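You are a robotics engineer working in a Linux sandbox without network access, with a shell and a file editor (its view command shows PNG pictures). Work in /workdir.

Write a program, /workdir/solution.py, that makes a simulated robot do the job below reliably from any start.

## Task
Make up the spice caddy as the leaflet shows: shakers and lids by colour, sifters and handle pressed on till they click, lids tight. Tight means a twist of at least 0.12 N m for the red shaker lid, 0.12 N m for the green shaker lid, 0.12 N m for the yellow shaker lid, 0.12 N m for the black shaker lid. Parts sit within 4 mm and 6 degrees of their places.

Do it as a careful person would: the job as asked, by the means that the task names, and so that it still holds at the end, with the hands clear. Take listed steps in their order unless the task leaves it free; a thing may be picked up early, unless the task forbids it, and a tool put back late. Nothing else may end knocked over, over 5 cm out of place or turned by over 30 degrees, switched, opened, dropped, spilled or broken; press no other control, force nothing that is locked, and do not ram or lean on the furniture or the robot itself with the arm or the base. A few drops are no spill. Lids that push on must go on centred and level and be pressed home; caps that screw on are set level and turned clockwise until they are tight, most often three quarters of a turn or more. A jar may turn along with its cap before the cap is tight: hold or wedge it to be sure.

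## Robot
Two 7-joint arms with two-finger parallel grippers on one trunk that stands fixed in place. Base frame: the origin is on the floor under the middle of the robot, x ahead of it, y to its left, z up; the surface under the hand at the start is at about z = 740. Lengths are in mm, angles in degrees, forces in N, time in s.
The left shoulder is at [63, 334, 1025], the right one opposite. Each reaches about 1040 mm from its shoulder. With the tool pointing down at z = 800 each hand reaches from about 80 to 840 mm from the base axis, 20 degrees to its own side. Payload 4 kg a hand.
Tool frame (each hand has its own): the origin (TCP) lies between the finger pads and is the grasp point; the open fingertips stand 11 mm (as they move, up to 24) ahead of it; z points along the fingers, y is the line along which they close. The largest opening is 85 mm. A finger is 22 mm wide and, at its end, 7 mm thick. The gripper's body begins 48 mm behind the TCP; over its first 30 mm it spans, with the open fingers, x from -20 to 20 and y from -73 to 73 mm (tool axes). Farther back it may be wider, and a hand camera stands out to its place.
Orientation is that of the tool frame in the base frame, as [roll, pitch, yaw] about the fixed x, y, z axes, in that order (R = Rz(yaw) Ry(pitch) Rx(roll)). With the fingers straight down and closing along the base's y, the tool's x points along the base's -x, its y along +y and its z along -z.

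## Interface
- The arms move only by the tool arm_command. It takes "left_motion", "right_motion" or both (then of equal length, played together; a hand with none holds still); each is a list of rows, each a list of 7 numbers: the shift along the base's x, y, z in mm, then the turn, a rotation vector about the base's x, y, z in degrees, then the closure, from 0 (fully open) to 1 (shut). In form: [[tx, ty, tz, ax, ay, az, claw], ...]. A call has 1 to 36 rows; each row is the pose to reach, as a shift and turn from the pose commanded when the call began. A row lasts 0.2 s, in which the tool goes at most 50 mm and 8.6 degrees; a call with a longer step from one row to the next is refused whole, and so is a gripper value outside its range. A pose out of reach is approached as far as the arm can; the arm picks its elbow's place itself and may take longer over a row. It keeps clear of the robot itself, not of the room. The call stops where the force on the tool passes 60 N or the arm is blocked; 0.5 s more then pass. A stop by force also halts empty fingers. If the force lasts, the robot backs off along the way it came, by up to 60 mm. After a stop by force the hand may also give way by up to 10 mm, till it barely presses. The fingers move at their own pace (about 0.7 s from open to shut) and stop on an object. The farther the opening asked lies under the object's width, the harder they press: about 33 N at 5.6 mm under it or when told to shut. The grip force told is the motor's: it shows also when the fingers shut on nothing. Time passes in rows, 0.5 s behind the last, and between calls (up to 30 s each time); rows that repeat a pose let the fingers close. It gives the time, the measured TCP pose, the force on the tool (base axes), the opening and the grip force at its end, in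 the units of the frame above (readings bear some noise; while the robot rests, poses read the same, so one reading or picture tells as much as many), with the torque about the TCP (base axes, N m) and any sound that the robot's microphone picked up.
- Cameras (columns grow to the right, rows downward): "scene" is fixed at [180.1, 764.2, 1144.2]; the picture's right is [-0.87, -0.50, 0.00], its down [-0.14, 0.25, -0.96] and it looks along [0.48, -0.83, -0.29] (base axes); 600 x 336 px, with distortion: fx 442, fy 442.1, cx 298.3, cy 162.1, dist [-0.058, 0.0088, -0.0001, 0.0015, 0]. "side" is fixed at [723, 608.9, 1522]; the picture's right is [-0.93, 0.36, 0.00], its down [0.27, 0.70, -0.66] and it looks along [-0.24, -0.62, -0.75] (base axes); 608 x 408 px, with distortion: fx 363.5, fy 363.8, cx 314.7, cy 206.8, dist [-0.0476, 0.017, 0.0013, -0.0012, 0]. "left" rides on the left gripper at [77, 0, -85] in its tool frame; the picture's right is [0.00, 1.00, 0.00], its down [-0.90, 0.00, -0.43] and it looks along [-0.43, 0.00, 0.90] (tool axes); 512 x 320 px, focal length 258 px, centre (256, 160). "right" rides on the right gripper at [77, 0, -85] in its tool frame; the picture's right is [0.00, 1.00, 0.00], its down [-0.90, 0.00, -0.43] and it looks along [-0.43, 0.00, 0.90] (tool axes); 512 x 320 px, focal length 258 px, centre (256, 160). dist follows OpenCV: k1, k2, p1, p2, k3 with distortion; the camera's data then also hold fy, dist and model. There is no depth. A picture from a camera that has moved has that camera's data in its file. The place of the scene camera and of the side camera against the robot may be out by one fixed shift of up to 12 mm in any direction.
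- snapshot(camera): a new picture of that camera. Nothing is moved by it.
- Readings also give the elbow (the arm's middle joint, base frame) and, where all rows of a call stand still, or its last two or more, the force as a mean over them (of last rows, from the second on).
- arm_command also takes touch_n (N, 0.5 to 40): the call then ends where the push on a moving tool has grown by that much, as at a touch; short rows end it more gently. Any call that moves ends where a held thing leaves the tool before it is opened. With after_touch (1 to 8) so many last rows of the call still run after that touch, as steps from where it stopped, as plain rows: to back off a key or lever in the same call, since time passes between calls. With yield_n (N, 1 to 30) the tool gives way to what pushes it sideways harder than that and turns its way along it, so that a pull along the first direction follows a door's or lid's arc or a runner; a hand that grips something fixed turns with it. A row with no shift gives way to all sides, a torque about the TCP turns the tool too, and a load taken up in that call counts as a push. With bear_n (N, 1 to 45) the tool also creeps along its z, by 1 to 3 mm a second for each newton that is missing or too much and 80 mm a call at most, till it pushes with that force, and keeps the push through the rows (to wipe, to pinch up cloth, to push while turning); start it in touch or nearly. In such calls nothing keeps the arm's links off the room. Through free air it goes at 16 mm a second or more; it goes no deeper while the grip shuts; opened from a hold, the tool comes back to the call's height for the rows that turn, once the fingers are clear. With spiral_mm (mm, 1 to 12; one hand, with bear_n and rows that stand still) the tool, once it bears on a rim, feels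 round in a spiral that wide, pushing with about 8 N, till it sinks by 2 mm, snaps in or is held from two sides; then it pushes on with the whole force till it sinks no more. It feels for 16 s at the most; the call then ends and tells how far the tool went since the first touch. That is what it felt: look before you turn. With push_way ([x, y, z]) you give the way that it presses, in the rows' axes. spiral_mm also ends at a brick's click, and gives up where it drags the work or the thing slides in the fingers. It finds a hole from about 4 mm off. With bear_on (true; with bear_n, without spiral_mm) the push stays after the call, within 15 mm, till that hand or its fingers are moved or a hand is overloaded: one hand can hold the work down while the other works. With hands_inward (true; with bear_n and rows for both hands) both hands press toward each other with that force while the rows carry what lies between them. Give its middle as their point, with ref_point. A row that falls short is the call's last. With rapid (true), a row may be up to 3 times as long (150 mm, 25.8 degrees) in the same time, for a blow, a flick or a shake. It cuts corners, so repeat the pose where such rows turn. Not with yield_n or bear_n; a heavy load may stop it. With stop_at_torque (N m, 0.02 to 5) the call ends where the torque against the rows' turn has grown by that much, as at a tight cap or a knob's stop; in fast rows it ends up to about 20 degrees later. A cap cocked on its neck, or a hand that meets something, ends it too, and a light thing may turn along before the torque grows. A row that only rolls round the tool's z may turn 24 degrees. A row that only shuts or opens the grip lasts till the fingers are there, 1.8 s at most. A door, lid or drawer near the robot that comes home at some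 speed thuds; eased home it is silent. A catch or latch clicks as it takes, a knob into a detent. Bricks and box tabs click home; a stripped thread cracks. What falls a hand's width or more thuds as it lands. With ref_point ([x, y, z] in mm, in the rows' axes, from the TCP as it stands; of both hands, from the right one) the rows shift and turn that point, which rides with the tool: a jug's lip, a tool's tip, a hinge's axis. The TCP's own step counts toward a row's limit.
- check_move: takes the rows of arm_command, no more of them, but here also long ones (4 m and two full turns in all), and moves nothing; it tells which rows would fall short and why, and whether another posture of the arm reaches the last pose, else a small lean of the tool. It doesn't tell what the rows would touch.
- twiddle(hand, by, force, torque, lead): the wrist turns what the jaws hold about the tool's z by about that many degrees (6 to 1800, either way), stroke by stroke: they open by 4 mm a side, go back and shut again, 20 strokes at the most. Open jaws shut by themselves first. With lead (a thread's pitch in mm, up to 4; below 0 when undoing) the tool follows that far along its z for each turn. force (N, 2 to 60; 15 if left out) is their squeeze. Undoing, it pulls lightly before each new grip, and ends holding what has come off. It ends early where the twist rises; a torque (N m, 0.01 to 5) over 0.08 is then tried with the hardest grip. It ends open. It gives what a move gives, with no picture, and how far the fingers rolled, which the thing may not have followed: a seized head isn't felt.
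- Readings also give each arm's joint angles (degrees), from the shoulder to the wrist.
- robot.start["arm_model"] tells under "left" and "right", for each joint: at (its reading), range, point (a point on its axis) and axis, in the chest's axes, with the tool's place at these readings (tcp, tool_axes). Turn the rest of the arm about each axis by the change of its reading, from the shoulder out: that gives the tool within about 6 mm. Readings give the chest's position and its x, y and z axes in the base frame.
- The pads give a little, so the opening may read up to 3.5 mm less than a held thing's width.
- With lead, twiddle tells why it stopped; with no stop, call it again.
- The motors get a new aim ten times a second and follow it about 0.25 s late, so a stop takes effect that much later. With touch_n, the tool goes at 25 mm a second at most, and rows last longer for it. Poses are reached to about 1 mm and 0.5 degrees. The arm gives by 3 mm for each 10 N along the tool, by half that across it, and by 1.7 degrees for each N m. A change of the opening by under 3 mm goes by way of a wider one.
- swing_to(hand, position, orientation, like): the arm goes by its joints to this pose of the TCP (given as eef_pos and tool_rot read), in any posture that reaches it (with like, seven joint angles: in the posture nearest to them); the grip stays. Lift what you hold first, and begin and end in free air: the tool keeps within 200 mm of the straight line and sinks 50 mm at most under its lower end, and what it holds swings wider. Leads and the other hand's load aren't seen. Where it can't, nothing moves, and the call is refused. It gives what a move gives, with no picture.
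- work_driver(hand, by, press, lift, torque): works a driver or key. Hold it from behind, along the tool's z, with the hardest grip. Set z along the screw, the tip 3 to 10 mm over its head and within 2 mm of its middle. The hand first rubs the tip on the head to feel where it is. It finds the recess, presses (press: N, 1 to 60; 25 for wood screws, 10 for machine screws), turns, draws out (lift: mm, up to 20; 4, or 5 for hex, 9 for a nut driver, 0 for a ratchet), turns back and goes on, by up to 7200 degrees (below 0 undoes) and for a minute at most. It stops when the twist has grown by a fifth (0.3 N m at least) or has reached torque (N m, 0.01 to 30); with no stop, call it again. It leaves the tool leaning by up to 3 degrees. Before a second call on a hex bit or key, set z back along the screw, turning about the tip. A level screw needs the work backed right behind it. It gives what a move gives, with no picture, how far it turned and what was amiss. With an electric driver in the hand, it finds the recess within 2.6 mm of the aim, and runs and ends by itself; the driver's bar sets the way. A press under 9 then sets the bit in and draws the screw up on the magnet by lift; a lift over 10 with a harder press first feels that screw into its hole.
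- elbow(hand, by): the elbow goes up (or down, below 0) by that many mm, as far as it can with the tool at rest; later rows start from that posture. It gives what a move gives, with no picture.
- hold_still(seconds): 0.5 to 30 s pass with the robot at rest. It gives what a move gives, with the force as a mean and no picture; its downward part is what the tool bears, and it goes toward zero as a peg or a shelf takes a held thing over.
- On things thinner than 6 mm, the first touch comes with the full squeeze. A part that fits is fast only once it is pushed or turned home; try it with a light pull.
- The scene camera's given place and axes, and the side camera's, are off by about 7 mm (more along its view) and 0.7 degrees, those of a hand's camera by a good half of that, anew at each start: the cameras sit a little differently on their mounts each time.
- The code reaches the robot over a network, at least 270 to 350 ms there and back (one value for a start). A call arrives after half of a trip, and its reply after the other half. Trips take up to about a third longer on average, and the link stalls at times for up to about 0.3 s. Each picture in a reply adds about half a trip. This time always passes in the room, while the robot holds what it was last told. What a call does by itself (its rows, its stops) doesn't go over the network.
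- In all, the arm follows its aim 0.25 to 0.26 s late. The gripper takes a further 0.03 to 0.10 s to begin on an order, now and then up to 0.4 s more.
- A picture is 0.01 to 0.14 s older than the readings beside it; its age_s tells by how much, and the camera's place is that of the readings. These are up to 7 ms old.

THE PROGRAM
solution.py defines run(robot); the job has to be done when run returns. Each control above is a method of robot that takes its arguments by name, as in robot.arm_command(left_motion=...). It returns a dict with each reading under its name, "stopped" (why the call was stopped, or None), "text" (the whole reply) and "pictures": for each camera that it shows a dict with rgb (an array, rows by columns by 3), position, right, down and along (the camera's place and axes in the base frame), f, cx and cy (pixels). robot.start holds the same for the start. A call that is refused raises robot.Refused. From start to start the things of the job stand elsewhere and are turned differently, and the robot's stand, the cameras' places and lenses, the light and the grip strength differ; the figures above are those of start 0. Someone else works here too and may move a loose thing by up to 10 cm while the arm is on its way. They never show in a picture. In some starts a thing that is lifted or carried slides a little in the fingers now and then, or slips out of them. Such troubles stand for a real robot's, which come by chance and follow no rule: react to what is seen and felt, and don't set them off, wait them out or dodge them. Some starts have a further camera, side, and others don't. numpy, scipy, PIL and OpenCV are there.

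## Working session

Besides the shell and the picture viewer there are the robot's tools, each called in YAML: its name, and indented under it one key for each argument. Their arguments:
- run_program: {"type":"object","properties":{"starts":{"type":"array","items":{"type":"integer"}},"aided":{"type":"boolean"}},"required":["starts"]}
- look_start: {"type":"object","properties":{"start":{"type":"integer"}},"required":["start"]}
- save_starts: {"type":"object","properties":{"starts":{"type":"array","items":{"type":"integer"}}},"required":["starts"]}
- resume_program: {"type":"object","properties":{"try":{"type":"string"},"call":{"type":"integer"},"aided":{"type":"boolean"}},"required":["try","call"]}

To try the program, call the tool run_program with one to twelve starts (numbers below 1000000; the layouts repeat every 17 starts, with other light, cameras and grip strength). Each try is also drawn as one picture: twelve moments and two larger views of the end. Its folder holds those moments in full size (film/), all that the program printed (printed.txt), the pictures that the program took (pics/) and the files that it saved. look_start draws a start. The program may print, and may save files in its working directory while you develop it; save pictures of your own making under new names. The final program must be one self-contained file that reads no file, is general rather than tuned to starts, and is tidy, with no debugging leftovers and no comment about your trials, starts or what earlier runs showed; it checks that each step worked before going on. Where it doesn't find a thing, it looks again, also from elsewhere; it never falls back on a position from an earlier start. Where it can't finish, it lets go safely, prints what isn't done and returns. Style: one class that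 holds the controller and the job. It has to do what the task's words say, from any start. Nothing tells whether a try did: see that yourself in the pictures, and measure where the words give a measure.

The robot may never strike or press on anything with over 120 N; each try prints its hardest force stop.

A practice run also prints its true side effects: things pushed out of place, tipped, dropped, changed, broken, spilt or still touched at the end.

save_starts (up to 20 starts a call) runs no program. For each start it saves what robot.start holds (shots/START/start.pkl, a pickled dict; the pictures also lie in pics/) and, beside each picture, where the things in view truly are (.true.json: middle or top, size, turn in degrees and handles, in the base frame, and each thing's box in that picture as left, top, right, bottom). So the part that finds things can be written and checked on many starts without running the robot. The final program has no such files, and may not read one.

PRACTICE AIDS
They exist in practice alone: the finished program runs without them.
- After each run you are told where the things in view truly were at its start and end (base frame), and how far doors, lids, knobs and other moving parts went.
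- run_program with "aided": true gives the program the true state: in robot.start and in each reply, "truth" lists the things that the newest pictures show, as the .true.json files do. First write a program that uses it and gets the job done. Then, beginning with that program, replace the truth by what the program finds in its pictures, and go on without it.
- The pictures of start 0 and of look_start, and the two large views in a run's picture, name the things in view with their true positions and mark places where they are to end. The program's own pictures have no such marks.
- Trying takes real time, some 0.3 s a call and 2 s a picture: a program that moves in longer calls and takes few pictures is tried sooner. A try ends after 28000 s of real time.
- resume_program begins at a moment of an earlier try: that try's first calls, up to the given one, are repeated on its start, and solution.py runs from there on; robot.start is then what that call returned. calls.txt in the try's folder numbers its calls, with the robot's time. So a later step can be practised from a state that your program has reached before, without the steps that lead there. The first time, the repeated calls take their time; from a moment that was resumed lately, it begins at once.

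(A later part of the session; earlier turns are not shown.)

run_program:
  starts: [70,71,72,81,84,68,69,73,76,77,78,83]
  aided: true

```text
start 70: the program ran to its end; ended at 987 s after 347 calls; force stops 0; side effects: none; picture: runs/012_start70/film.png
truly, at the start (base frame, mm): spice caddy middle [654.0, 76.0, 757.0], turned -90.0 degrees; paprika shaker middle [691.0, 294.0, 788.0], turned -119.0 degrees; oregano shaker middle [608.0, 402.0, 788.0], turned -89.0 degrees; garlic shaker middle [482.0, 306.0, 784.0], turned 125.0 degrees; pepper shaker middle [672.0, 429.0, 788.0], turned 103.0 degrees; white sifter middle [502.0, -56.0, 745.0], turned -99.0 degrees; red shaker lid middle [688.0, -208.0, 756.0], turned 91.0 degrees; white sifter middle [522.0, -147.0, 745.0], turned -136.0 degrees; green shaker lid middle [710.0, -78.0, 756.0], turned 143.0 degrees; white sifter middle [533.0, -227.0, 745.0], turned 115.0 degrees; yellow shaker lid middle [710.0, -316.0, 756.0], turned -121.0 degrees; white sifter middle [604.0, -266.0, 749.0], turned 91.0 degrees; black shaker lid middle [688.0, -148.0, 756.0], turned 91.0 degrees; caddy handle middle [608.0, -393.0, 758.0], turned 69.0 degrees; lid tray middle [648.0, -206.0, 754.0], turned -89.0 degrees; shaker tray middle [659.0, 358.0, 746.0], turned -85.0 degrees
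truly, at the end (base frame, mm): spice caddy middle [455.0, 106.0, 757.0], turned -96.0 degrees; paprika shaker middle [413.0, 157.0, 792.0], turned -97.0 degrees; oregano shaker middle [405.0, 64.0, 792.0], turned -96.0 degrees; garlic shaker middle [504.0, 148.0, 792.0], turned -7.0 degrees; pepper shaker middle [496.0, 55.0, 792.0], turned 173.0 degrees; white sifter middle [413.0, 157.0, 834.0], turned -93.0 degrees; red shaker lid middle [413.0, 157.0, 831.0], turned 8.0 degrees; white sifter middle [504.0, 148.0, 834.0], turned -8.0 degrees; green shaker lid middle [405.0, 64.0, 831.0], turned 167.0 degrees; white sifter middle [496.0, 55.0, 834.0], turned -132.0 degrees; yellow shaker lid middle [504.0, 148.0, 831.0], turned -8.0 degrees; white sifter middle [405.0, 64.0, 834.0], turned 129.0 degrees; black shaker lid middle [496.0, 55.0, 831.0], turned -170.0 degrees; caddy handle middle [455.0, 106.0, 826.0], turned -12.0 degrees; shaker tray middle [659.0, 358.0, 746.0], turned -85.0 degrees; lid tray middle [648.0, -206.0, 754.0], turned -89.0 degrees
solution.py:1471: UserWarning: Gimbal lock detected. Setting third angle to zero since it is not possible to uniquely determine all angles.
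  try: o = f(s, *a, **k)
fitted 13 t 986.7 calls 348 real 1299

start 71: the program ran to its end; ended at 1022 s after 348 calls; force stops 0; side effects: none; picture: runs/012_start71/film.png
truly, at the start (base frame, mm): spice caddy middle [705.0, 5.0, 757.0], turned -74.0 degrees; paprika shaker middle [761.0, 204.0, 788.0], turned -84.0 degrees; oregano shaker middle [660.0, 294.0, 788.0], turned -91.0 degrees; garlic shaker middle [663.0, 215.0, 788.0], turned -105.0 degrees; pepper shaker middle [767.0, 277.0, 788.0], turned -145.0 degrees; white sifter middle [530.0, -165.0, 745.0], turned -108.0 degrees; red shaker lid middle [735.0, -302.0, 756.0], turned 90.0 degrees; white sifter middle [672.0, -209.0, 749.0], turned -91.0 degrees; green shaker lid middle [735.0, -182.0, 756.0], turned 90.0 degrees; white sifter middle [650.0, -300.0, 749.0], turned 90.0 degrees; yellow shaker lid middle [735.0, -362.0, 756.0], turned 90.0 degrees; white sifter middle [569.0, -354.0, 745.0], turned -5.0 degrees; black shaker lid middle [735.0, -242.0, 756.0], turned 90.0 degrees; caddy handle middle [708.0, -443.0, 757.0], turned 93.0 degrees; shaker tray middle [711.0, 249.0, 746.0], turned -87.0 degrees; lid tray middle [695.0, -300.0, 754.0], turned -90.0 degrees
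truly, at the end (base frame, mm): spice caddy middle [528.0, -5.0, 757.0], turned -75.0 degrees; paprika shaker middle [471.0, 27.0, 792.0], turned -75.0 degrees; oregano shaker middle [496.0, -62.0, 792.0], turned 14.0 degrees; garlic shaker middle [561.0, 52.0, 792.0], turned -166.0 degrees; pepper shaker middle [585.0, -38.0, 792.0], turned 15.0 degrees; white sifter middle [585.0, -38.0, 834.0], turned -19.0 degrees; red shaker lid middle [471.0, 27.0, 831.0], turned 31.0 degrees; white sifter middle [561.0, 52.0, 834.0], turned -166.0 degrees; green shaker lid middle [496.0, -62.0, 831.0], turned 75.0 degrees; white sifter middle [496.0, -62.0, 834.0], turned 149.0 degrees; yellow shaker lid middle [561.0, 52.0, 831.0], turned 15.0 degrees; white sifter middle [471.0, 27.0, 834.0], turned -19.0 degrees; black shaker lid middle [585.0, -38.0, 831.0], turned -150.0 degrees; caddy handle middle [528.0, -5.0, 826.0], turned 85.0 degrees; lid tray middle [695.0, -300.0, 754.0], turned -90.0 degrees
solution.py:1471: UserWarning: Gimbal lock detected. Setting third angle to zero since it is not possible to uniquely determine all angles.
  try: o = f(s, *a, **k)
fitted 13 t 1021.5 calls 349 real 1351

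start 72: the program ran to its end; ended at 1002 s after 344 calls; force stops 0; side effects: none; picture: runs/012_start72/film.png
truly, at the start (base frame, mm): spice caddy middle [699.0, 66.0, 757.0], turned -90.0 degrees; paprika shaker middle [734.0, 328.0, 788.0], turned -51.0 degrees; oregano shaker middle [533.0, 410.0, 784.0], turned -129.0 degrees; garlic shaker middle [658.0, 293.0, 788.0], turned -84.0 degrees; pepper shaker middle [758.0, 417.0, 788.0], turned 94.0 degrees; white sifter middle [650.0, -80.0, 749.0], turned 90.0 degrees; red shaker lid middle [735.0, -202.0, 756.0], turned 90.0 degrees; white sifter middle [574.0, -108.0, 745.0], turned -74.0 degrees; green shaker lid middle [735.0, -82.0, 756.0], turned 90.0 degrees; white sifter middle [650.0, -200.0, 749.0], turned 90.0 degrees; yellow shaker lid middle [735.0, -262.0, 756.0], turned 90.0 degrees; white sifter middle [555.0, -203.0, 745.0], turned 107.0 degrees; black shaker lid middle [735.0, -142.0, 756.0], turned 90.0 degrees; caddy handle middle [779.0, -326.0, 764.0], turned -86.0 degrees; lid tray middle [695.0, -200.0, 754.0], turned -90.0 degrees
truly, at the end (base frame, mm): spice caddy middle [481.0, 86.0, 757.0], turned -91.0 degrees; paprika shaker middle [437.0, 133.0, 792.0], turned -92.0 degrees; oregano shaker middle [435.0, 40.0, 792.0], turned 178.0 degrees; garlic shaker middle [529.0, 131.0, 792.0], turned 178.0 degrees; pepper shaker middle [526.0, 38.0, 792.0], turned 178.0 degrees; white sifter middle [526.0, 38.0, 834.0], turned -106.0 degrees; red shaker lid middle [437.0, 133.0, 831.0], turned 28.0 degrees; white sifter middle [529.0, 131.0, 834.0], turned 74.0 degrees; green shaker lid middle [435.0, 40.0, 831.0], turned 72.0 degrees; white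 sifter middle [435.0, 40.0, 834.0], turned 118.0 degrees; yellow shaker lid middle [529.0, 131.0, 831.0], turned -152.0 degrees; white sifter middle [437.0, 133.0, 834.0], turned 85.0 degrees; black shaker lid middle [526.0, 38.0, 831.0], turned 178.0 degrees; caddy handle middle [481.0, 86.0, 826.0], turned -167.0 degrees; shaker tray middle [702.0, 345.0, 746.0], turned -86.0 degrees; lid tray middle [694.0, -200.0, 754.0], turned -90.0 degrees
solution.py:1471: UserWarning: Gimbal lock detected. Setting third angle to zero since it is not possible to uniquely determine all angles.
  try: o = f(s, *a, **k)
fitted 13 t 1002.1 calls 345 real 1314

start 81: the program ran to its end; ended at 982 s after 338 calls; force stops 0; side effects: none; picture: runs/012_start81/film.png
truly, at the start (base frame, mm): spice caddy middle [643.0, -16.0, 757.0], turned -7.0 degrees; paprika shaker middle [688.0, 171.0, 788.0], turned -93.0 degrees; oregano shaker middle [558.0, 403.0, 784.0], turned -28.0 degrees; garlic shaker middle [570.0, 180.0, 788.0], turned 165.0 degrees; pepper shaker middle [698.0, 267.0, 788.0], turned -98.0 degrees; white sifter middle [503.0, -166.0, 745.0], turned 107.0 degrees; red shaker lid middle [697.0, -315.0, 756.0], turned 86.0 degrees; white sifter middle [505.0, -248.0, 745.0], turned -91.0 degrees; green shaker lid middle [724.0, -192.0, 756.0], turned 8.0 degrees; white sifter middle [496.0, -358.0, 745.0], turned 55.0 degrees; yellow shaker lid middle [713.0, -413.0, 756.0], turned 171.0 degrees; white sifter middle [598.0, -391.0, 749.0], turned 174.0 degrees; black shaker lid middle [701.0, -255.0, 756.0], turned 86.0 degrees; caddy handle middle [606.0, -520.0, 756.0], turned -18.0 degrees; lid tray middle [657.0, -311.0, 754.0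], turned -94.0 degrees; shaker tray middle [645.0, 224.0, 746.0], turned -96.0 degrees
truly, at the end (base frame, mm): spice caddy middle [474.0, 4.0, 757.0], turned -9.0 degrees; paprika shaker middle [422.0, -35.0, 792.0], turned -99.0 degrees; oregano shaker middle [513.0, -48.0, 792.0], turned 80.0 degrees; garlic shaker middle [435.0, 57.0, 792.0], turned 171.0 degrees; pepper shaker middle [526.0, 44.0, 792.0], turned 170.0 degrees; white sifter middle [513.0, -48.0, 834.0], turned -173.0 degrees; red shaker lid middle [422.0, -35.0, 831.0], turned 78.0 degrees; white sifter middle [435.0, 57.0, 834.0], turned -129.0 degrees; green shaker lid middle [513.0, -48.0, 831.0], turned 88.0 degrees; white sifter middle [526.0, 44.0, 834.0], turned -15.0 degrees; yellow shaker lid middle [435.0, 57.0, 831.0], turned -178.0 degrees; white sifter middle [422.0, -35.0, 834.0], turned -149.0 degrees; black shaker lid middle [526.0, 44.0, 831.0], turned -133.0 degrees; caddy handle middle [474.0, 4.0, 826.0], turned 61.0 degrees; lid tray middle [657.0, -311.0, 754.0], turned -94.0 degrees; shaker tray middle [645.0, 224.0, 746.0], turned -96.0 degrees
solution.py:1471: UserWarning: Gimbal lock detected. Setting third angle to zero since it is not possible to uniquely determine all angles.
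  try: o = f(s, *a, **k)
fitted 13 t 982.3 calls 339 real 1361

start 84: the program ran to its end; ended at 1043 s after 364 calls; force stops 0; side effects: none; picture: runs/012_start84/film.png
truly, at the start (base frame, mm): spice caddy middle [571.0, 108.0, 757.0], turned 140.0 degrees; paprika shaker middle [660.0, 283.0, 788.0], turned 2.0 degrees; oregano shaker middle [548.0, 371.0, 788.0], turned -92.0 degrees; garlic shaker middle [547.0, 302.0, 788.0], turned -88.0 degrees; pepper shaker middle [629.0, 367.0, 788.0], turned -64.0 degrees; white sifter middle [550.0, -80.0, 749.0], turned 90.0 degrees; red shaker lid middle [635.0, -202.0, 756.0], turned 90.0 degrees; white sifter middle [550.0, -140.0, 749.0], turned 90.0 degrees; green shaker lid middle [623.0, -75.0, 756.0], turned 27.0 degrees; white sifter middle [550.0, -200.0, 749.0], turned 90.0 degrees; yellow shaker lid middle [635.0, -262.0, 756.0], turned 90.0 degrees; white sifter middle [550.0, -260.0, 749.0], turned 90.0 degrees; black shaker lid middle [739.0, -161.0, 752.0], turned 75.0 degrees; caddy handle middle [567.0, -344.0, 762.0], turned 25.0 degrees; lid tray middle [595.0, -200.0, 754.0], turned -90.0 degrees; shaker tray middle [595.0, 350.0, 746.0], turned -90.0 degrees
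truly, at the end (base frame, mm): spice caddy middle [450.0, 107.0, 757.0], turned 137.0 degrees; paprika shaker middle [515.0, 110.0, 792.0], turned -43.0 degrees; oregano shaker middle [448.0, 172.0, 792.0], turned -135.0 degrees; garlic shaker middle [452.0, 41.0, 792.0], turned -43.0 degrees; pepper shaker middle [385.0, 104.0, 792.0], turned -134.0 degrees; white sifter middle [452.0, 41.0, 834.0], turned 93.0 degrees; red shaker lid middle [515.0, 110.0, 831.0], turned -178.0 degrees; white sifter middle [515.0, 110.0, 834.0], turned -177.0 degrees; green shaker lid middle [448.0, 172.0, 831.0], turned -92.0 degrees; white sifter middle [448.0, 172.0, 834.0], turned 1.0 degrees; yellow shaker lid middle [452.0, 41.0, 831.0], turned 168.0 degrees; white sifter middle [385.0, 104.0, 834.0], turned -178.0 degrees; black shaker lid middle [385.0, 104.0, 831.0], turned 76.0 degrees; caddy handle middle [450.0, 107.0, 826.0], turned 56.0 degrees; shaker tray middle [595.0, 350.0, 746.0], turned -90.0 degrees; lid tray middle [595.0, -200.0, 754.0], turned -90.0 degrees
solution.py:1471: UserWarning: Gimbal lock detected. Setting third angle to zero since it is not possible to uniquely determine all angles.
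  try: o = f(s, *a, **k)
fitted 13 t 1042.9 calls 365 real 1411

start 68: the program ran to its end; ended at 949 s after 319 calls; force stops 0; side effects: none; picture: runs/012_start68/film.png
truly, at the start (base frame, mm): spice caddy middle [655.0, -46.0, 757.0], turned -85.0 degrees; paprika shaker middle [687.0, 126.0, 788.0], turned -116.0 degrees; oregano shaker middle [604.0, 231.0, 788.0], turned -91.0 degrees; garlic shaker middle [507.0, 224.0, 784.0], turned 86.0 degrees; pepper shaker middle [713.0, 365.0, 784.0], turned -168.0 degrees; white sifter middle [467.0, -159.0, 745.0], turned 53.0 degrees; red shaker lid middle [685.0, -352.0, 756.0], turned 90.0 degrees; white sifter middle [504.0, -276.0, 745.0], turned 70.0 degrees; green shaker lid middle [685.0, -232.0, 756.0], turned 90.0 degrees; white sifter middle [600.0, -350.0, 749.0], turned 90.0 degrees; yellow shaker lid middle [685.0, -412.0, 756.0], turned 90.0 degrees; white sifter middle [600.0, -410.0, 749.0], turned 90.0 degrees; black shaker lid middle [685.0, -292.0, 756.0], turned 90.0 degrees; caddy handle middle [645.0, -465.0, 819.0], turned 90.0 degrees; lid tray middle [645.0, -350.0, 754.0], turned -90.0 degrees; shaker tray middle [654.0, 186.0, 746.0], turned -87.0 degrees
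truly, at the end (base frame, mm): spice caddy middle [400.0, -6.0, 757.0], turned -86.0 degrees; paprika shaker middle [352.0, 37.0, 792.0], turned -176.0 degrees; oregano shaker middle [358.0, -56.0, 792.0], turned -87.0 degrees; garlic shaker middle [444.0, 43.0, 792.0], turned 4.0 degrees; pepper shaker middle [450.0, -49.0, 792.0], turned 2.0 degrees; white sifter middle [444.0, 43.0, 834.0], turned -34.0 degrees; red shaker lid middle [352.0, 37.0, 831.0], turned 106.0 degrees; white sifter middle [358.0, -56.0, 834.0], turned 119.0 degrees; green shaker lid middle [358.0, -56.0, 831.0], turned 78.0 degrees; white sifter middle [352.0, 37.0, 834.0], turned 108.0 degrees; yellow shaker lid middle [444.0, 43.0, 831.0], turned 108.0 degrees; white sifter middle [450.0, -49.0, 834.0], turned 122.0 degrees; black shaker lid middle [450.0, -49.0, 831.0], turned -168.0 degrees; caddy handle middle [400.0, -6.0, 826.0], turned 153.0 degrees; lid tray middle [645.0, -350.0, 754.0], turned -90.0 degrees
fitted 13 t 948.7 calls 320 real 1300

start 69: the program ran to its end; ended at 1171 s after 394 calls; force stops 0; side effects: none; picture: runs/012_start69/film.png
truly, at the start (base frame, mm): spice caddy middle [602.0, -39.0, 757.0], turned 84.0 degrees; paprika shaker middle [645.0, 149.0, 788.0], turned -85.0 degrees; oregano shaker middle [569.0, 264.0, 788.0], turned -75.0 degrees; garlic shaker middle [567.0, 171.0, 788.0], turned -18.0 degrees; pepper shaker middle [735.0, 357.0, 784.0], turned -136.0 degrees; white sifter middle [570.0, -214.0, 749.0], turned 144.0 degrees; red shaker lid middle [635.0, -352.0, 756.0], turned 90.0 degrees; white sifter middle [456.0, -317.0, 745.0], turned 12.0 degrees; green shaker lid middle [635.0, -232.0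, 756.0], turned 90.0 degrees; white sifter middle [572.0, -359.0, 749.0], turned 140.0 degrees; yellow shaker lid middle [650.0, -430.0, 756.0], turned -92.0 degrees; white sifter middle [538.0, -446.0, 749.0], turned 176.0 degrees; black shaker lid middle [635.0, -292.0, 756.0], turned 90.0 degrees; caddy handle middle [595.0, -465.0, 819.0], turned 90.0 degrees; lid tray middle [595.0, -350.0, 754.0], turned -90.0 degrees; shaker tray middle [595.0, 195.0, 746.0], turned -88.0 degrees
truly, at the end (base frame, mm): spice caddy middle [507.0, -45.0, 757.0], turned 77.0 degrees; paprika shaker middle [542.0, -100.0, 792.0], turned -14.0 degrees; oregano shaker middle [562.0, -10.0, 792.0], turned -105.0 degrees; garlic shaker middle [451.0, -78.0, 792.0], turned -13.0 degrees; pepper shaker middle [472.0, 10.0, 792.0], turned 165.0 degrees; white sifter middle [451.0, -78.0, 834.0], turned -81.0 degrees; red shaker lid middle [542.0, -100.0, 831.0], turned -135.0 degrees; white sifter middle [562.0, -10.0, 834.0], turned -66.0 degrees; green shaker lid middle [562.0, -10.0, 831.0], turned -56.0 degrees; white sifter middle [542.0, -100.0, 834.0], turned -129.0 degrees; yellow shaker lid middle [451.0, -78.0, 831.0], turned -44.0 degrees; white sifter middle [472.0, 10.0, 834.0], turned 113.0 degrees; black shaker lid middle [472.0, 10.0, 831.0], turned 45.0 degrees; caddy handle middle [507.0, -45.0, 826.0], turned 137.0 degrees; lid tray middle [595.0, -350.0, 754.0], turned -90.0 degrees; shaker tray middle [595.0, 195.0, 746.0], turned -88.0 degrees
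bring_caddy_near : the caddy has moved
fit_sifter yellow: the sifter does not go in
fitted 13 t 1170.4 calls 395 real 1568

start 73: the program ran to its end; ended at 944 s after 324 calls; force stops 0; side effects: none; picture: runs/012_start73/film.png
truly, at the start (base frame, mm): spice caddy middle [690.0, 122.0, 757.0], turned 72.0 degrees; paprika shaker middle [770.0, 346.0, 788.0], turned -76.0 degrees; oregano shaker middle [532.0, 429.0, 784.0], turned 26.0 degrees; garlic shaker middle [553.0, 334.0, 784.0], turned -49.0 degrees; pepper shaker middle [750.0, 438.0, 788.0], turned -132.0 degrees; white sifter middle [573.0, -34.0, 745.0], turned -23.0 degrees; red shaker lid middle [732.0, -194.0, 756.0], turned 90.0 degrees; white sifter middle [671.0, -114.0, 749.0], turned -159.0 degrees; green shaker lid middle [732.0, -74.0, 756.0], turned 90.0 degrees; white sifter middle [546.0, -163.0, 745.0], turned 98.0 degrees; yellow shaker lid middle [732.0, -254.0, 756.0], turned 90.0 degrees; white sifter middle [571.0, -262.0, 745.0], turned -150.0 degrees; black shaker lid middle [732.0, -134.0, 756.0], turned 90.0 degrees; caddy handle middle [692.0, -307.0, 819.0], turned 90.0 degrees; lid tray middle [692.0, -192.0, 754.0], turned -90.0 degrees
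truly, at the end (base frame, mm): spice caddy middle [451.0, 111.0, 757.0], turned 64.0 degrees; paprika shaker middle [473.0, 50.0, 792.0], turned 65.0 degrees; oregano shaker middle [512.0, 134.0, 792.0], turned -26.0 degrees; garlic shaker middle [390.0, 89.0, 792.0], turned -117.0 degrees; pepper shaker middle [429.0, 172.0, 792.0], turned 153.0 degrees; white sifter middle [473.0, 50.0, 834.0], turned 57.0 degrees; red shaker lid middle [473.0, 50.0, 831.0], turned 140.0 degrees; white sifter middle [390.0, 89.0, 834.0], turned -156.0 degrees; green shaker lid middle [512.0, 134.0, 831.0], turned 154.0 degrees; white sifter middle [512.0, 134.0, 834.0], turned -138.0 degrees; yellow shaker lid middle [390.0, 89.0, 831.0], turned -162.0 degrees; white sifter middle [429.0, 172.0, 834.0], turned 154.0 degrees; black shaker lid middle [429.0, 172.0, 831.0], turned 34.0 degrees; caddy handle middle [451.0, 111.0, 826.0], turned 140.0 degrees; lid tray middle [692.0, -192.0, 754.0], turned -90.0 degrees; shaker tray middle [722.0, 374.0, 746.0], turned -96.0 degrees
fitted 13 t 944.3 calls 325 real 1270

start 76: the program ran to its end; ended at 955 s after 326 calls; force stops 0; side effects: none; picture: runs/012_start76/film.png
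truly, at the start (base frame, mm): spice caddy middle [596.0, 157.0, 757.0], turned -90.0 degrees; paprika shaker middle [619.0, 432.0, 788.0], turned -136.0 degrees; oregano shaker middle [532.0, 529.0, 784.0], turned 81.0 degrees; garlic shaker middle [572.0, 347.0, 788.0], turned 138.0 degrees; pepper shaker middle [742.0, 497.0, 784.0], turned 140.0 degrees; white sifter middle [550.0, -30.0, 749.0], turned 90.0 degrees; red shaker lid middle [635.0, -152.0, 756.0], turned 90.0 degrees; white sifter middle [550.0, -90.0, 749.0], turned 90.0 degrees; green shaker lid middle [635.0, -32.0, 756.0], turned 90.0 degrees; white sifter middle [550.0, -150.0, 749.0], turned 90.0 degrees; yellow shaker lid middle [635.0, -212.0, 756.0], turned 90.0 degrees; white sifter middle [463.0, -227.0, 745.0], turned -95.0 degrees; black shaker lid middle [721.0, -110.0, 752.0], turned 138.0 degrees; caddy handle middle [595.0, -265.0, 819.0], turned 90.0 degrees; lid tray middle [595.0, -150.0, 754.0], turned -90.0 degrees; shaker tray middle [595.0, 400.0, 746.0], turned -90.0 degrees
truly, at the end (base frame, mm): spice caddy middle [405.0, 150.0, 757.0], turned -103.0 degrees; paprika shaker middle [369.0, 205.0, 792.0], turned 166.0 degrees; oregano shaker middle [350.0, 115.0, 792.0], turned 76.0 degrees; garlic shaker middle [459.0, 186.0, 792.0], turned -13.0 degrees; pepper shaker middle [441.0, 96.0, 792.0], turned 167.0 degrees; white sifter middle [369.0, 205.0, 834.0], turned 151.0 degrees; red shaker lid middle [369.0, 205.0, 831.0], turned 17.0 degrees; white sifter middle [350.0, 115.0, 834.0], turned 76.0 degrees; green shaker lid middle [350.0, 115.0, 831.0], turned 61.0 degrees; white sifter middle [459.0, 186.0, 834.0], turned -148.0 degrees; yellow shaker lid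 middle [459.0, 186.0, 831.0], turned -133.0 degrees; white sifter middle [441.0, 96.0, 834.0], turned -4.0 degrees; black shaker lid middle [441.0, 96.0, 831.0], turned -129.0 degrees; caddy handle middle [405.0, 150.0, 826.0], turned 137.0 degrees; shaker tray middle [595.0, 400.0, 746.0], turned -90.0 degrees; lid tray middle [595.0, -150.0, 754.0], turned -90.0 degrees
fitted 13 t 955.1 calls 327 real 1252

start 77: the program ran to its end; ended at 986 s after 350 calls; force stops 0; side effects: none; picture: runs/012_start77/film.png
truly, at the start (base frame, mm): spice caddy middle [647.0, 29.0, 757.0], turned -94.0 degrees; paprika shaker middle [692.0, 262.0, 788.0], turned 101.0 degrees; oregano shaker middle [618.0, 327.0, 788.0], turned -76.0 degrees; garlic shaker middle [597.0, 252.0, 788.0], turned -88.0 degrees; pepper shaker middle [811.0, 291.0, 784.0], turned -139.0 degrees; white sifter middle [469.0, -91.0, 745.0], turned 61.0 degrees; red shaker lid middle [685.0, -252.0, 756.0], turned 90.0 degrees; white sifter middle [502.0, -170.0, 745.0], turned 128.0 degrees; green shaker lid middle [685.0, -132.0, 756.0], turned 90.0 degrees; white sifter middle [529.0, -246.0, 745.0], turned -136.0 degrees; yellow shaker lid middle [685.0, -312.0, 756.0], turned 90.0 degrees; white sifter middle [600.0, -310.0, 749.0], turned 90.0 degrees; black shaker lid middle [685.0, -192.0, 756.0], turned 90.0 degrees; caddy handle middle [645.0, -365.0, 819.0], turned 90.0 degrees; shaker tray middle [645.0, 300.0, 746.0], turned -90.0 degrees; lid tray middle [645.0, -250.0, 754.0], turned -90.0 degrees
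truly, at the end (base frame, mm): spice caddy middle [486.0, 68.0, 757.0], turned -100.0 degrees; paprika shaker middle [448.0, 121.0, 792.0], turned 79.0 degrees; oregano shaker middle [433.0, 31.0, 792.0], turned -11.0 degrees; garlic shaker middle [539.0, 106.0, 792.0], turned 168.0 degrees; pepper shaker middle [522.0, 15.0, 792.0], turned -10.0 degrees; white sifter middle [448.0, 121.0, 834.0], turned 6.0 degrees; red shaker lid middle [448.0, 121.0, 831.0], turned 4.0 degrees; white sifter middle [539.0, 106.0, 834.0], turned -109.0 degrees; green shaker lid middle [433.0, 31.0, 831.0], turned 64.0 degrees; white sifter middle [433.0, 31.0, 834.0], turned -101.0 degrees; yellow shaker lid middle [539.0, 106.0, 831.0], turned -57.0 degrees; white sifter middle [522.0, 15.0, 834.0], turned -160.0 degrees; black shaker lid middle [522.0, 15.0, 831.0], turned -130.0 degrees; caddy handle middle [486.0, 68.0, 826.0], turned 140.0 degrees; lid tray middle [645.0, -250.0, 754.0], turned -90.0 degrees; shaker tray middle [645.0, 300.0, 746.0], turned -90.0 degrees
fitted 13 t 985.4 calls 351 real 1271

start 78: the program ran to its end; ended at 709 s after 300 calls; force stops 0; side effects: none; picture: runs/012_start78/film.png
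truly, at the start (base frame, mm): spice caddy middle [615.0, 51.0, 757.0], turned 165.0 degrees; paprika shaker middle [654.0, 245.0, 788.0], turned -83.0 degrees; oregano shaker middle [461.0, 359.0, 784.0], turned 41.0 degrees; garlic shaker middle [578.0, 237.0, 788.0], turned 170.0 degrees; pepper shaker middle [632.0, 329.0, 788.0], turned -38.0 degrees; white sifter middle [555.0, -112.0, 749.0], turned 0.0 degrees; red shaker lid middle [719.0, -280.0, 752.0], turned -82.0 degrees; white sifter middle [550.0, -190.0, 749.0], turned 90.0 degrees; green shaker lid middle [635.0, -132.0, 756.0], turned 90.0 degrees; white sifter middle [550.0, -250.0, 749.0], turned 90.0 degrees; yellow shaker lid middle [635.0, -312.0, 756.0], turned 90.0 degrees; white sifter middle [570.0, -304.0, 749.0], turned 86.0 degrees; black shaker lid middle [635.0, -192.0, 756.0], turned 90.0 degrees; caddy handle middle [595.0, -365.0, 819.0], turned 90.0 degrees; shaker tray middle [604.0, 290.0, 746.0], turned -86.0 degrees; lid tray middle [595.0, -250.0, 754.0], turned -90.0 degrees
truly, at the end (base frame, mm): spice caddy middle [466.0, 57.0, 757.0], turned 165.0 degrees; paprika shaker middle [522.0, 90.0, 792.0], turned 165.0 degrees; oregano shaker middle [433.0, 114.0, 792.0], turned -15.0 degrees; garlic shaker middle [498.0, 1.0, 792.0], turned -105.0 degrees; pepper shaker middle [408.0, 25.0, 792.0], turned -15.0 degrees; white sifter middle [557.0, -69.0, 754.0], turned 1.0 degrees; red shaker lid middle [719.0, -280.0, 752.0], turned -82.0 degrees; white sifter middle [522.0, 90.0, 834.0], turned -179.0 degrees; green shaker lid middle [637.0, -129.0, 756.0], turned 89.0 degrees; white sifter middle [433.0, 114.0, 834.0], turned 90.0 degrees; yellow shaker lid middle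 [635.0, -303.0, 756.0], turned 90.0 degrees; white sifter middle [498.0, 1.0, 834.0], turned 131.0 degrees; black shaker lid middle [636.0, -189.0, 756.0], turned 89.0 degrees; caddy handle middle [594.0, -352.0, 819.0], turned 89.0 degrees; lid tray middle [595.0, -238.0, 754.0], turned -91.0 degrees; shaker tray middle [604.0, 290.0, 746.0], turned -86.0 degrees
fit_sifter yellow: the sifter is no longer in the hand
fit_sifter yellow: the loose sifter is not to be seen
fit_sifter black: the loose sifter is not to be seen
fit_sifter black: the loose sifter is not to be seen
fit_sifter black: the loose sifter is not to be seen
not done: fit_sifter black
not done: fit_lid red
not done: fit_lid green
not done: fit_lid yellow
not done: fit_lid black
not done: fit_handle
not done: inspect
fitted 7 t 709.0 calls 301 real 958

start 83: the program ran to its end; ended at 940 s after 330 calls; force stops 0; side effects: none; picture: runs/012_start83/film.png
truly, at the start (base frame, mm): spice caddy middle [604.0, 10.0, 757.0], turned -99.0 degrees; paprika shaker middle [640.0, 207.0, 788.0], turned 56.0 degrees; oregano shaker middle [473.0, 248.0, 784.0], turned -35.0 degrees; garlic shaker middle [555.0, 209.0, 788.0], turned -89.0 degrees; pepper shaker middle [655.0, 322.0, 788.0], turned -63.0 degrees; white sifter middle [550.0, -180.0, 749.0], turned 90.0 degrees; red shaker lid middle [635.0, -302.0, 756.0], turned 90.0 degrees; white sifter middle [550.0, -240.0, 749.0], turned 90.0 degrees; green shaker lid middle [663.0, -225.0, 756.0], turned -96.0 degrees; white sifter middle [550.0, -300.0, 749.0], turned 90.0 degrees; yellow shaker lid middle [658.0, -389.0, 756.0], turned -120.0 degrees; white sifter middle [561.0, -355.0, 749.0], turned -99.0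 degrees; black shaker lid middle [756.0, -243.0, 752.0], turned -46.0 degrees; caddy handle middle [595.0, -415.0, 819.0], turned 90.0 degrees; lid tray middle [595.0, -300.0, 754.0], turned -90.0 degrees; shaker tray middle [604.0, 256.0, 746.0], turned -91.0 degrees
truly, at the end (base frame, mm): spice caddy middle [535.0, 10.0, 757.0], turned -100.0 degrees; paprika shaker middle [498.0, 64.0, 792.0], turned 78.0 degrees; oregano shaker middle [482.0, -27.0, 792.0], turned -12.0 degrees; garlic shaker middle [588.0, 47.0, 792.0], turned 168.0 degrees; pepper shaker middle [572.0, -43.0, 792.0], turned -12.0 degrees; white sifter middle [572.0, -43.0, 834.0], turned -117.0 degrees; red shaker lid middle [498.0, 64.0, 831.0], turned 63.0 degrees; white sifter middle [498.0, 64.0, 834.0], turned 18.0 degrees; green shaker lid middle [482.0, -27.0, 831.0], turned -64.0 degrees; white sifter middle [482.0, -27.0, 834.0], turned 151.0 degrees; yellow shaker lid middle [588.0, 48.0, 831.0], turned 47.0 degrees; white sifter middle [588.0, 48.0, 834.0], turned -36.0 degrees; black shaker lid middle [572.0, -43.0, 831.0], turned 61.0 degrees; caddy handle middle [535.0, 10.0, 826.0], turned 139.0 degrees; lid tray middle [595.0, -300.0, 754.0], turned -90.0 degrees; shaker tray middle [604.0, 256.0, 746.0], turned -91.0 degrees
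fitted 13 t 939.9 calls 331 real 1248
```

```bash
cd /workdir && wc -l src/*.py && cat build.sh && cat src/a_head.py src/b_geo.py
```

```text
   73 src/a_head.py
   97 src/b_geo.py
  394 src/c_vis.py
  154 src/d_arm.py
  701 src/e_job.py
    1 src/o_handle.py
   83 src/z_dev.py
 1503 total
cd /workdir/src; if [ "$1" = final ]; then cat a_head.py b_geo.py c_vis.py d_arm.py e_job.py > ../solution.py; else cat a_head.py b_geo.py c_vis.py d_arm.py e_job.py z_dev.py $1 > ../solution.py; fi; cd ..; python3 -m py_compile solution.py && wc -l solution.py
"""Makes up the spice caddy: shakers, sifters, lids, then the handle.

Lengths are in mm, angles in degrees, forces in N. Everything is found with the
two hand cameras, which are first calibrated against the caddy's top face.
"""
from types import SimpleNamespace as Record

import cv2
import numpy as np
from scipy import ndimage
from scipy.spatial.transform import Rotation

X, Y, UP = np.eye(3)
TABLE = 740.0
TRAY_FLOOR, TRAY_RIM = 4.0, 12.0
CADDY_HALF, CADDY_HEIGHT = 90.0, 34.0
POCKETS = {"red": (-46, 46), "green": (-46, -46), "yellow": (46, 46), "black": (46, -46)}
TRAY_HALVES = {"long": (95, 160), "square": (100, 100)}
HEIGHT = {"caddy": CADDY_HEIGHT, "tray": TRAY_RIM, "shaker": 88.0, "sifter": 11.0, "lid": 25.0, "handle": 145.0}
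SPICE_SPAN = 5.3, 60.0
CAPS = ("sifter", "lid")
SEAT = {"shaker": 8.0, "sifter": 88.5, "lid": 78.5, "handle": 14.0}  # of a fitted part's foot, over the table
BLOCK_PLACE, BLOCK_HALF, BLOCK_HEIGHT = 115.0, 20.0, 28.0  # the handle's stand on the long tray
RADIUS = {"shaker": 23.0, "sifter": 19.0, "lid": 23.5, "handle": 15.0}

SIDE = {"left": 1, "right": -1}
SHOULDER = {hand: np.array([60, 330 * side, 1025.0]) for hand, side in SIDE.items()}
UPPER_ARM, FOREARM, WRIST_TO_TCP = 420.8, 314.5, 309.5
WIDE = 85.0
PARKING = {"left": (400.0, 480.0, 980.0), "right": (400.0, -340.0, 980.0)}
SCAN = {"left": ((40, 0), (200, 0), (360, 0), (500, 0)), "right": ((-40, 0), (-190, 0), (-340, 0), (-350, 22))}  # y, lean
HANDOVER = {giver: np.array([550, -150 * side, 975.0]) for giver, side in SIDE.items()}
# Joint angles, from the shoulder out, with the fingers pointing down and with the fingers pointing ahead.
REACHING_DOWN, REACHING_AHEAD = [0, 20, 0, 100, 0, 60, 90], [44, 52, 0, 120, 0, -81, 0]
CAMERA_PLACE = np.array([77.0, 0, -85])
CAMERA_AXES = Rotation.from_euler("zy", (90, -25.4), degrees=True).as_matrix()

# Turned parts, as (radius, height over the foot).
PROFILE = {
    "sifter": np.array([(18.8, 0), (18.7, 11)], float),
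    "lid": np.array([(23.2, 0), (23.1, 24.9)], float),
    "handle": np.array([(5.7, 0), (5.7, 21.9), (11.1, 22), (11, 26.3), (7.8, 34.8), (7.8, 108), (13.7, 116.3),
                        (14.8, 120.5), (14.8, 132), (14.5, 138), (7.5, 144.5), (0, 145)], float),
}

# Colours as (log red/green, log green/blue, log brightness) over the table's: mean and spread.
SHADES = {
    "table": ((0, 0, -0.1), (0.06, 0.11, 0.7)),
    "wood": ((0.14, 0.02, -0.5), (0.05, 0.12, 0.4)),
    "steel": ((-0.17, -0.32, 0.2), (0.07, 0.09, 0.9)),
    "white": ((-0.18, -0.31, 0.55), (0.06, 0.08, 0.3)),
    "red": ((0.85, -0.22, -0.6), (0.3, 0.15, 0.6)),
    "green": ((-0.68, 0.22, -0.65), (0.2, 0.2, 0.6)),
    "yellow": ((0.02, 0.75, -0.3), (0.1, 0.25, 0.6)),
    "black": ((-0.15, -0.34, -1.1), (0.08, 0.1, 0.45)),
    "red spice": ((0.45, -0.13, -0.75), (0.2, 0.12, 0.4)),
    "green spice": ((-0.25, 0.04, -0.62), (0.07, 0.1, 0.35)),
    "yellow spice": ((-0.12, -0.05, -0.1), (0.045, 0.09, 0.35)),
    "black spice": ((-0.11, -0.21, -0.95), (0.06, 0.08, 0.3)),
}

BELIEF = {"shaker": 0.3, "sifter": 0.42, "lid": 0.38, "handle": 0.25}  # the least rating of a thing that is there
# Where a standing thing is pinched: (height over its foot, distance from the fingertips, cost).
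PINCHES = {"shaker": [(61, 22, 0)], "sifter": [(7, 5, 0)], "lid": [(12, 5, 0), (16, 5, 2)], "handle": [(127, 8, 0)]}
# How a part goes in: (height over its seat where it is still free, height where it has gone in, push).
FITS = {"shaker": (30, 4, 6), "sifter": (11, 4, 20), "lid": (25, 7, 5), "handle": (24, 12, 5)}
SLIDE = 20.0  # room left under a carried thing, which may slide in the fingers
FAULTS = ("passed its limit", "blocked", "left the tool")  # words of the robot for a move that went wrong
TRIES = 3

# The plan of the table that searches and free-room maps are laid out on.
CELL = 2.0
PLAN = np.stack(np.meshgrid(np.arange(250, 1000, CELL), np.arange(-760, 760, CELL), indexing="ij"), -1)


# ---------------------------------------------------------------- geometry

def unit(v):
    v = np.asarray(v, float)
    return v / np.maximum(np.linalg.norm(v, axis=-1, keepdims=True), 1e-9)


def spin(rotvec):
    return Rotation.from_rotvec(rotvec, degrees=True).as_matrix()


def rotvec(rot):
    return Rotation.from_matrix(rot).as_rotvec(degrees=True)


def heading(v):
    return np.degrees(np.arctan2(v[1], v[0]))


def wrap(turn, period=360.0):
    return (turn + period / 2) % period - period / 2


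def angle(a, b):
    return np.degrees(np.arctan2(np.linalg.norm(np.cross(a, b)), np.dot(a, b)))


def swing(a, b):
    """The shortest turn that takes direction a to direction b, as a rotation vector."""
    return unit(np.cross(a, b)) * angle(a, b)


def lattice(*axes):
    return np.stack(np.meshgrid(*axes, indexing="ij"), -1).reshape(-1, len(axes)).astype(float)


def line(centre, half, n):
    """Points and tangents of a straight edge."""
    return centre + np.outer((np.arange(n) + 0.5) / n * 2 - 1, half), np.tile(unit(half), (n, 1))


def circle(radius, z, n, centre=(0, 0)):
    """Points and tangents of a level circle."""
    a = np.arange(n) * 2 * np.pi / n
    out = np.stack([np.cos(a), np.sin(a), 0 * a], 1)
    return out * radius + [*centre, z], np.cross(UP, out)


def rectangle(half_x, half_y, z, n, centre=(0, 0), share=0.88):
    """Points and tangents of a level rectangle, without its corners."""
    t, one = ((np.arange(n) + 0.5) / n * 2 - 1) * share, np.ones(n)
    sides = np.concatenate([np.stack(s, 1) for s in ((t, -one), (one, t), (-t, one), (-one, -t))])
    points = np.c_[sides * (half_x, half_y) + centre, np.full(4 * n, z)]
    return points, np.repeat([X, Y, -X, -Y], n, 0)


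def joined(parts):
    return tuple(np.concatenate(column) for column in zip(*parts))


def thing(kind, colour, pos, rot=np.eye(3)):
    """A thing's frame lies in the middle of its foot, with z along its height."""
    return Record(kind=kind, colour=colour, pos=np.array(pos, float), rot=rot, support=0.0, rating=0.0)


def placed(item, points):
    return item.pos + np.asarray(points, float) @ item.rot.T


def moved(item, pos, rot, **changes):
    return Record(**{**vars(item), "pos": pos, "rot": rot, **changes})


def middle(item):
    return placed(item, UP * HEIGHT[item.kind] / 2)


def lies(item):
    return abs(item.rot[2, 2]) < 0.7


def girth(item):
    """A thing's width where the fingers take it."""
    return 16.0 if item.kind == "handle" and lies(item) else 2 * RADIUS[item.kind]


def hull(item):
    """Points that enclose a thing."""
    if item.kind == "shaker":
        return placed(item, lattice((-23, 23), (-23, 23), (0, HEIGHT["shaker"])))
    if item.kind == "tray":
        return placed(item, lattice(*np.outer(TRAY_HALVES[item.colour], (-1, 1)), (0, TRAY_RIM)))
    if item.kind == "caddy":
        return placed(item, lattice((-CADDY_HALF, CADDY_HALF), (-CADDY_HALF, CADDY_HALF), (0, CADDY_HEIGHT)))
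    return placed(item, np.concatenate([circle(r, z, 12)[0] for r, z in PROFILE[item.kind]]))
```

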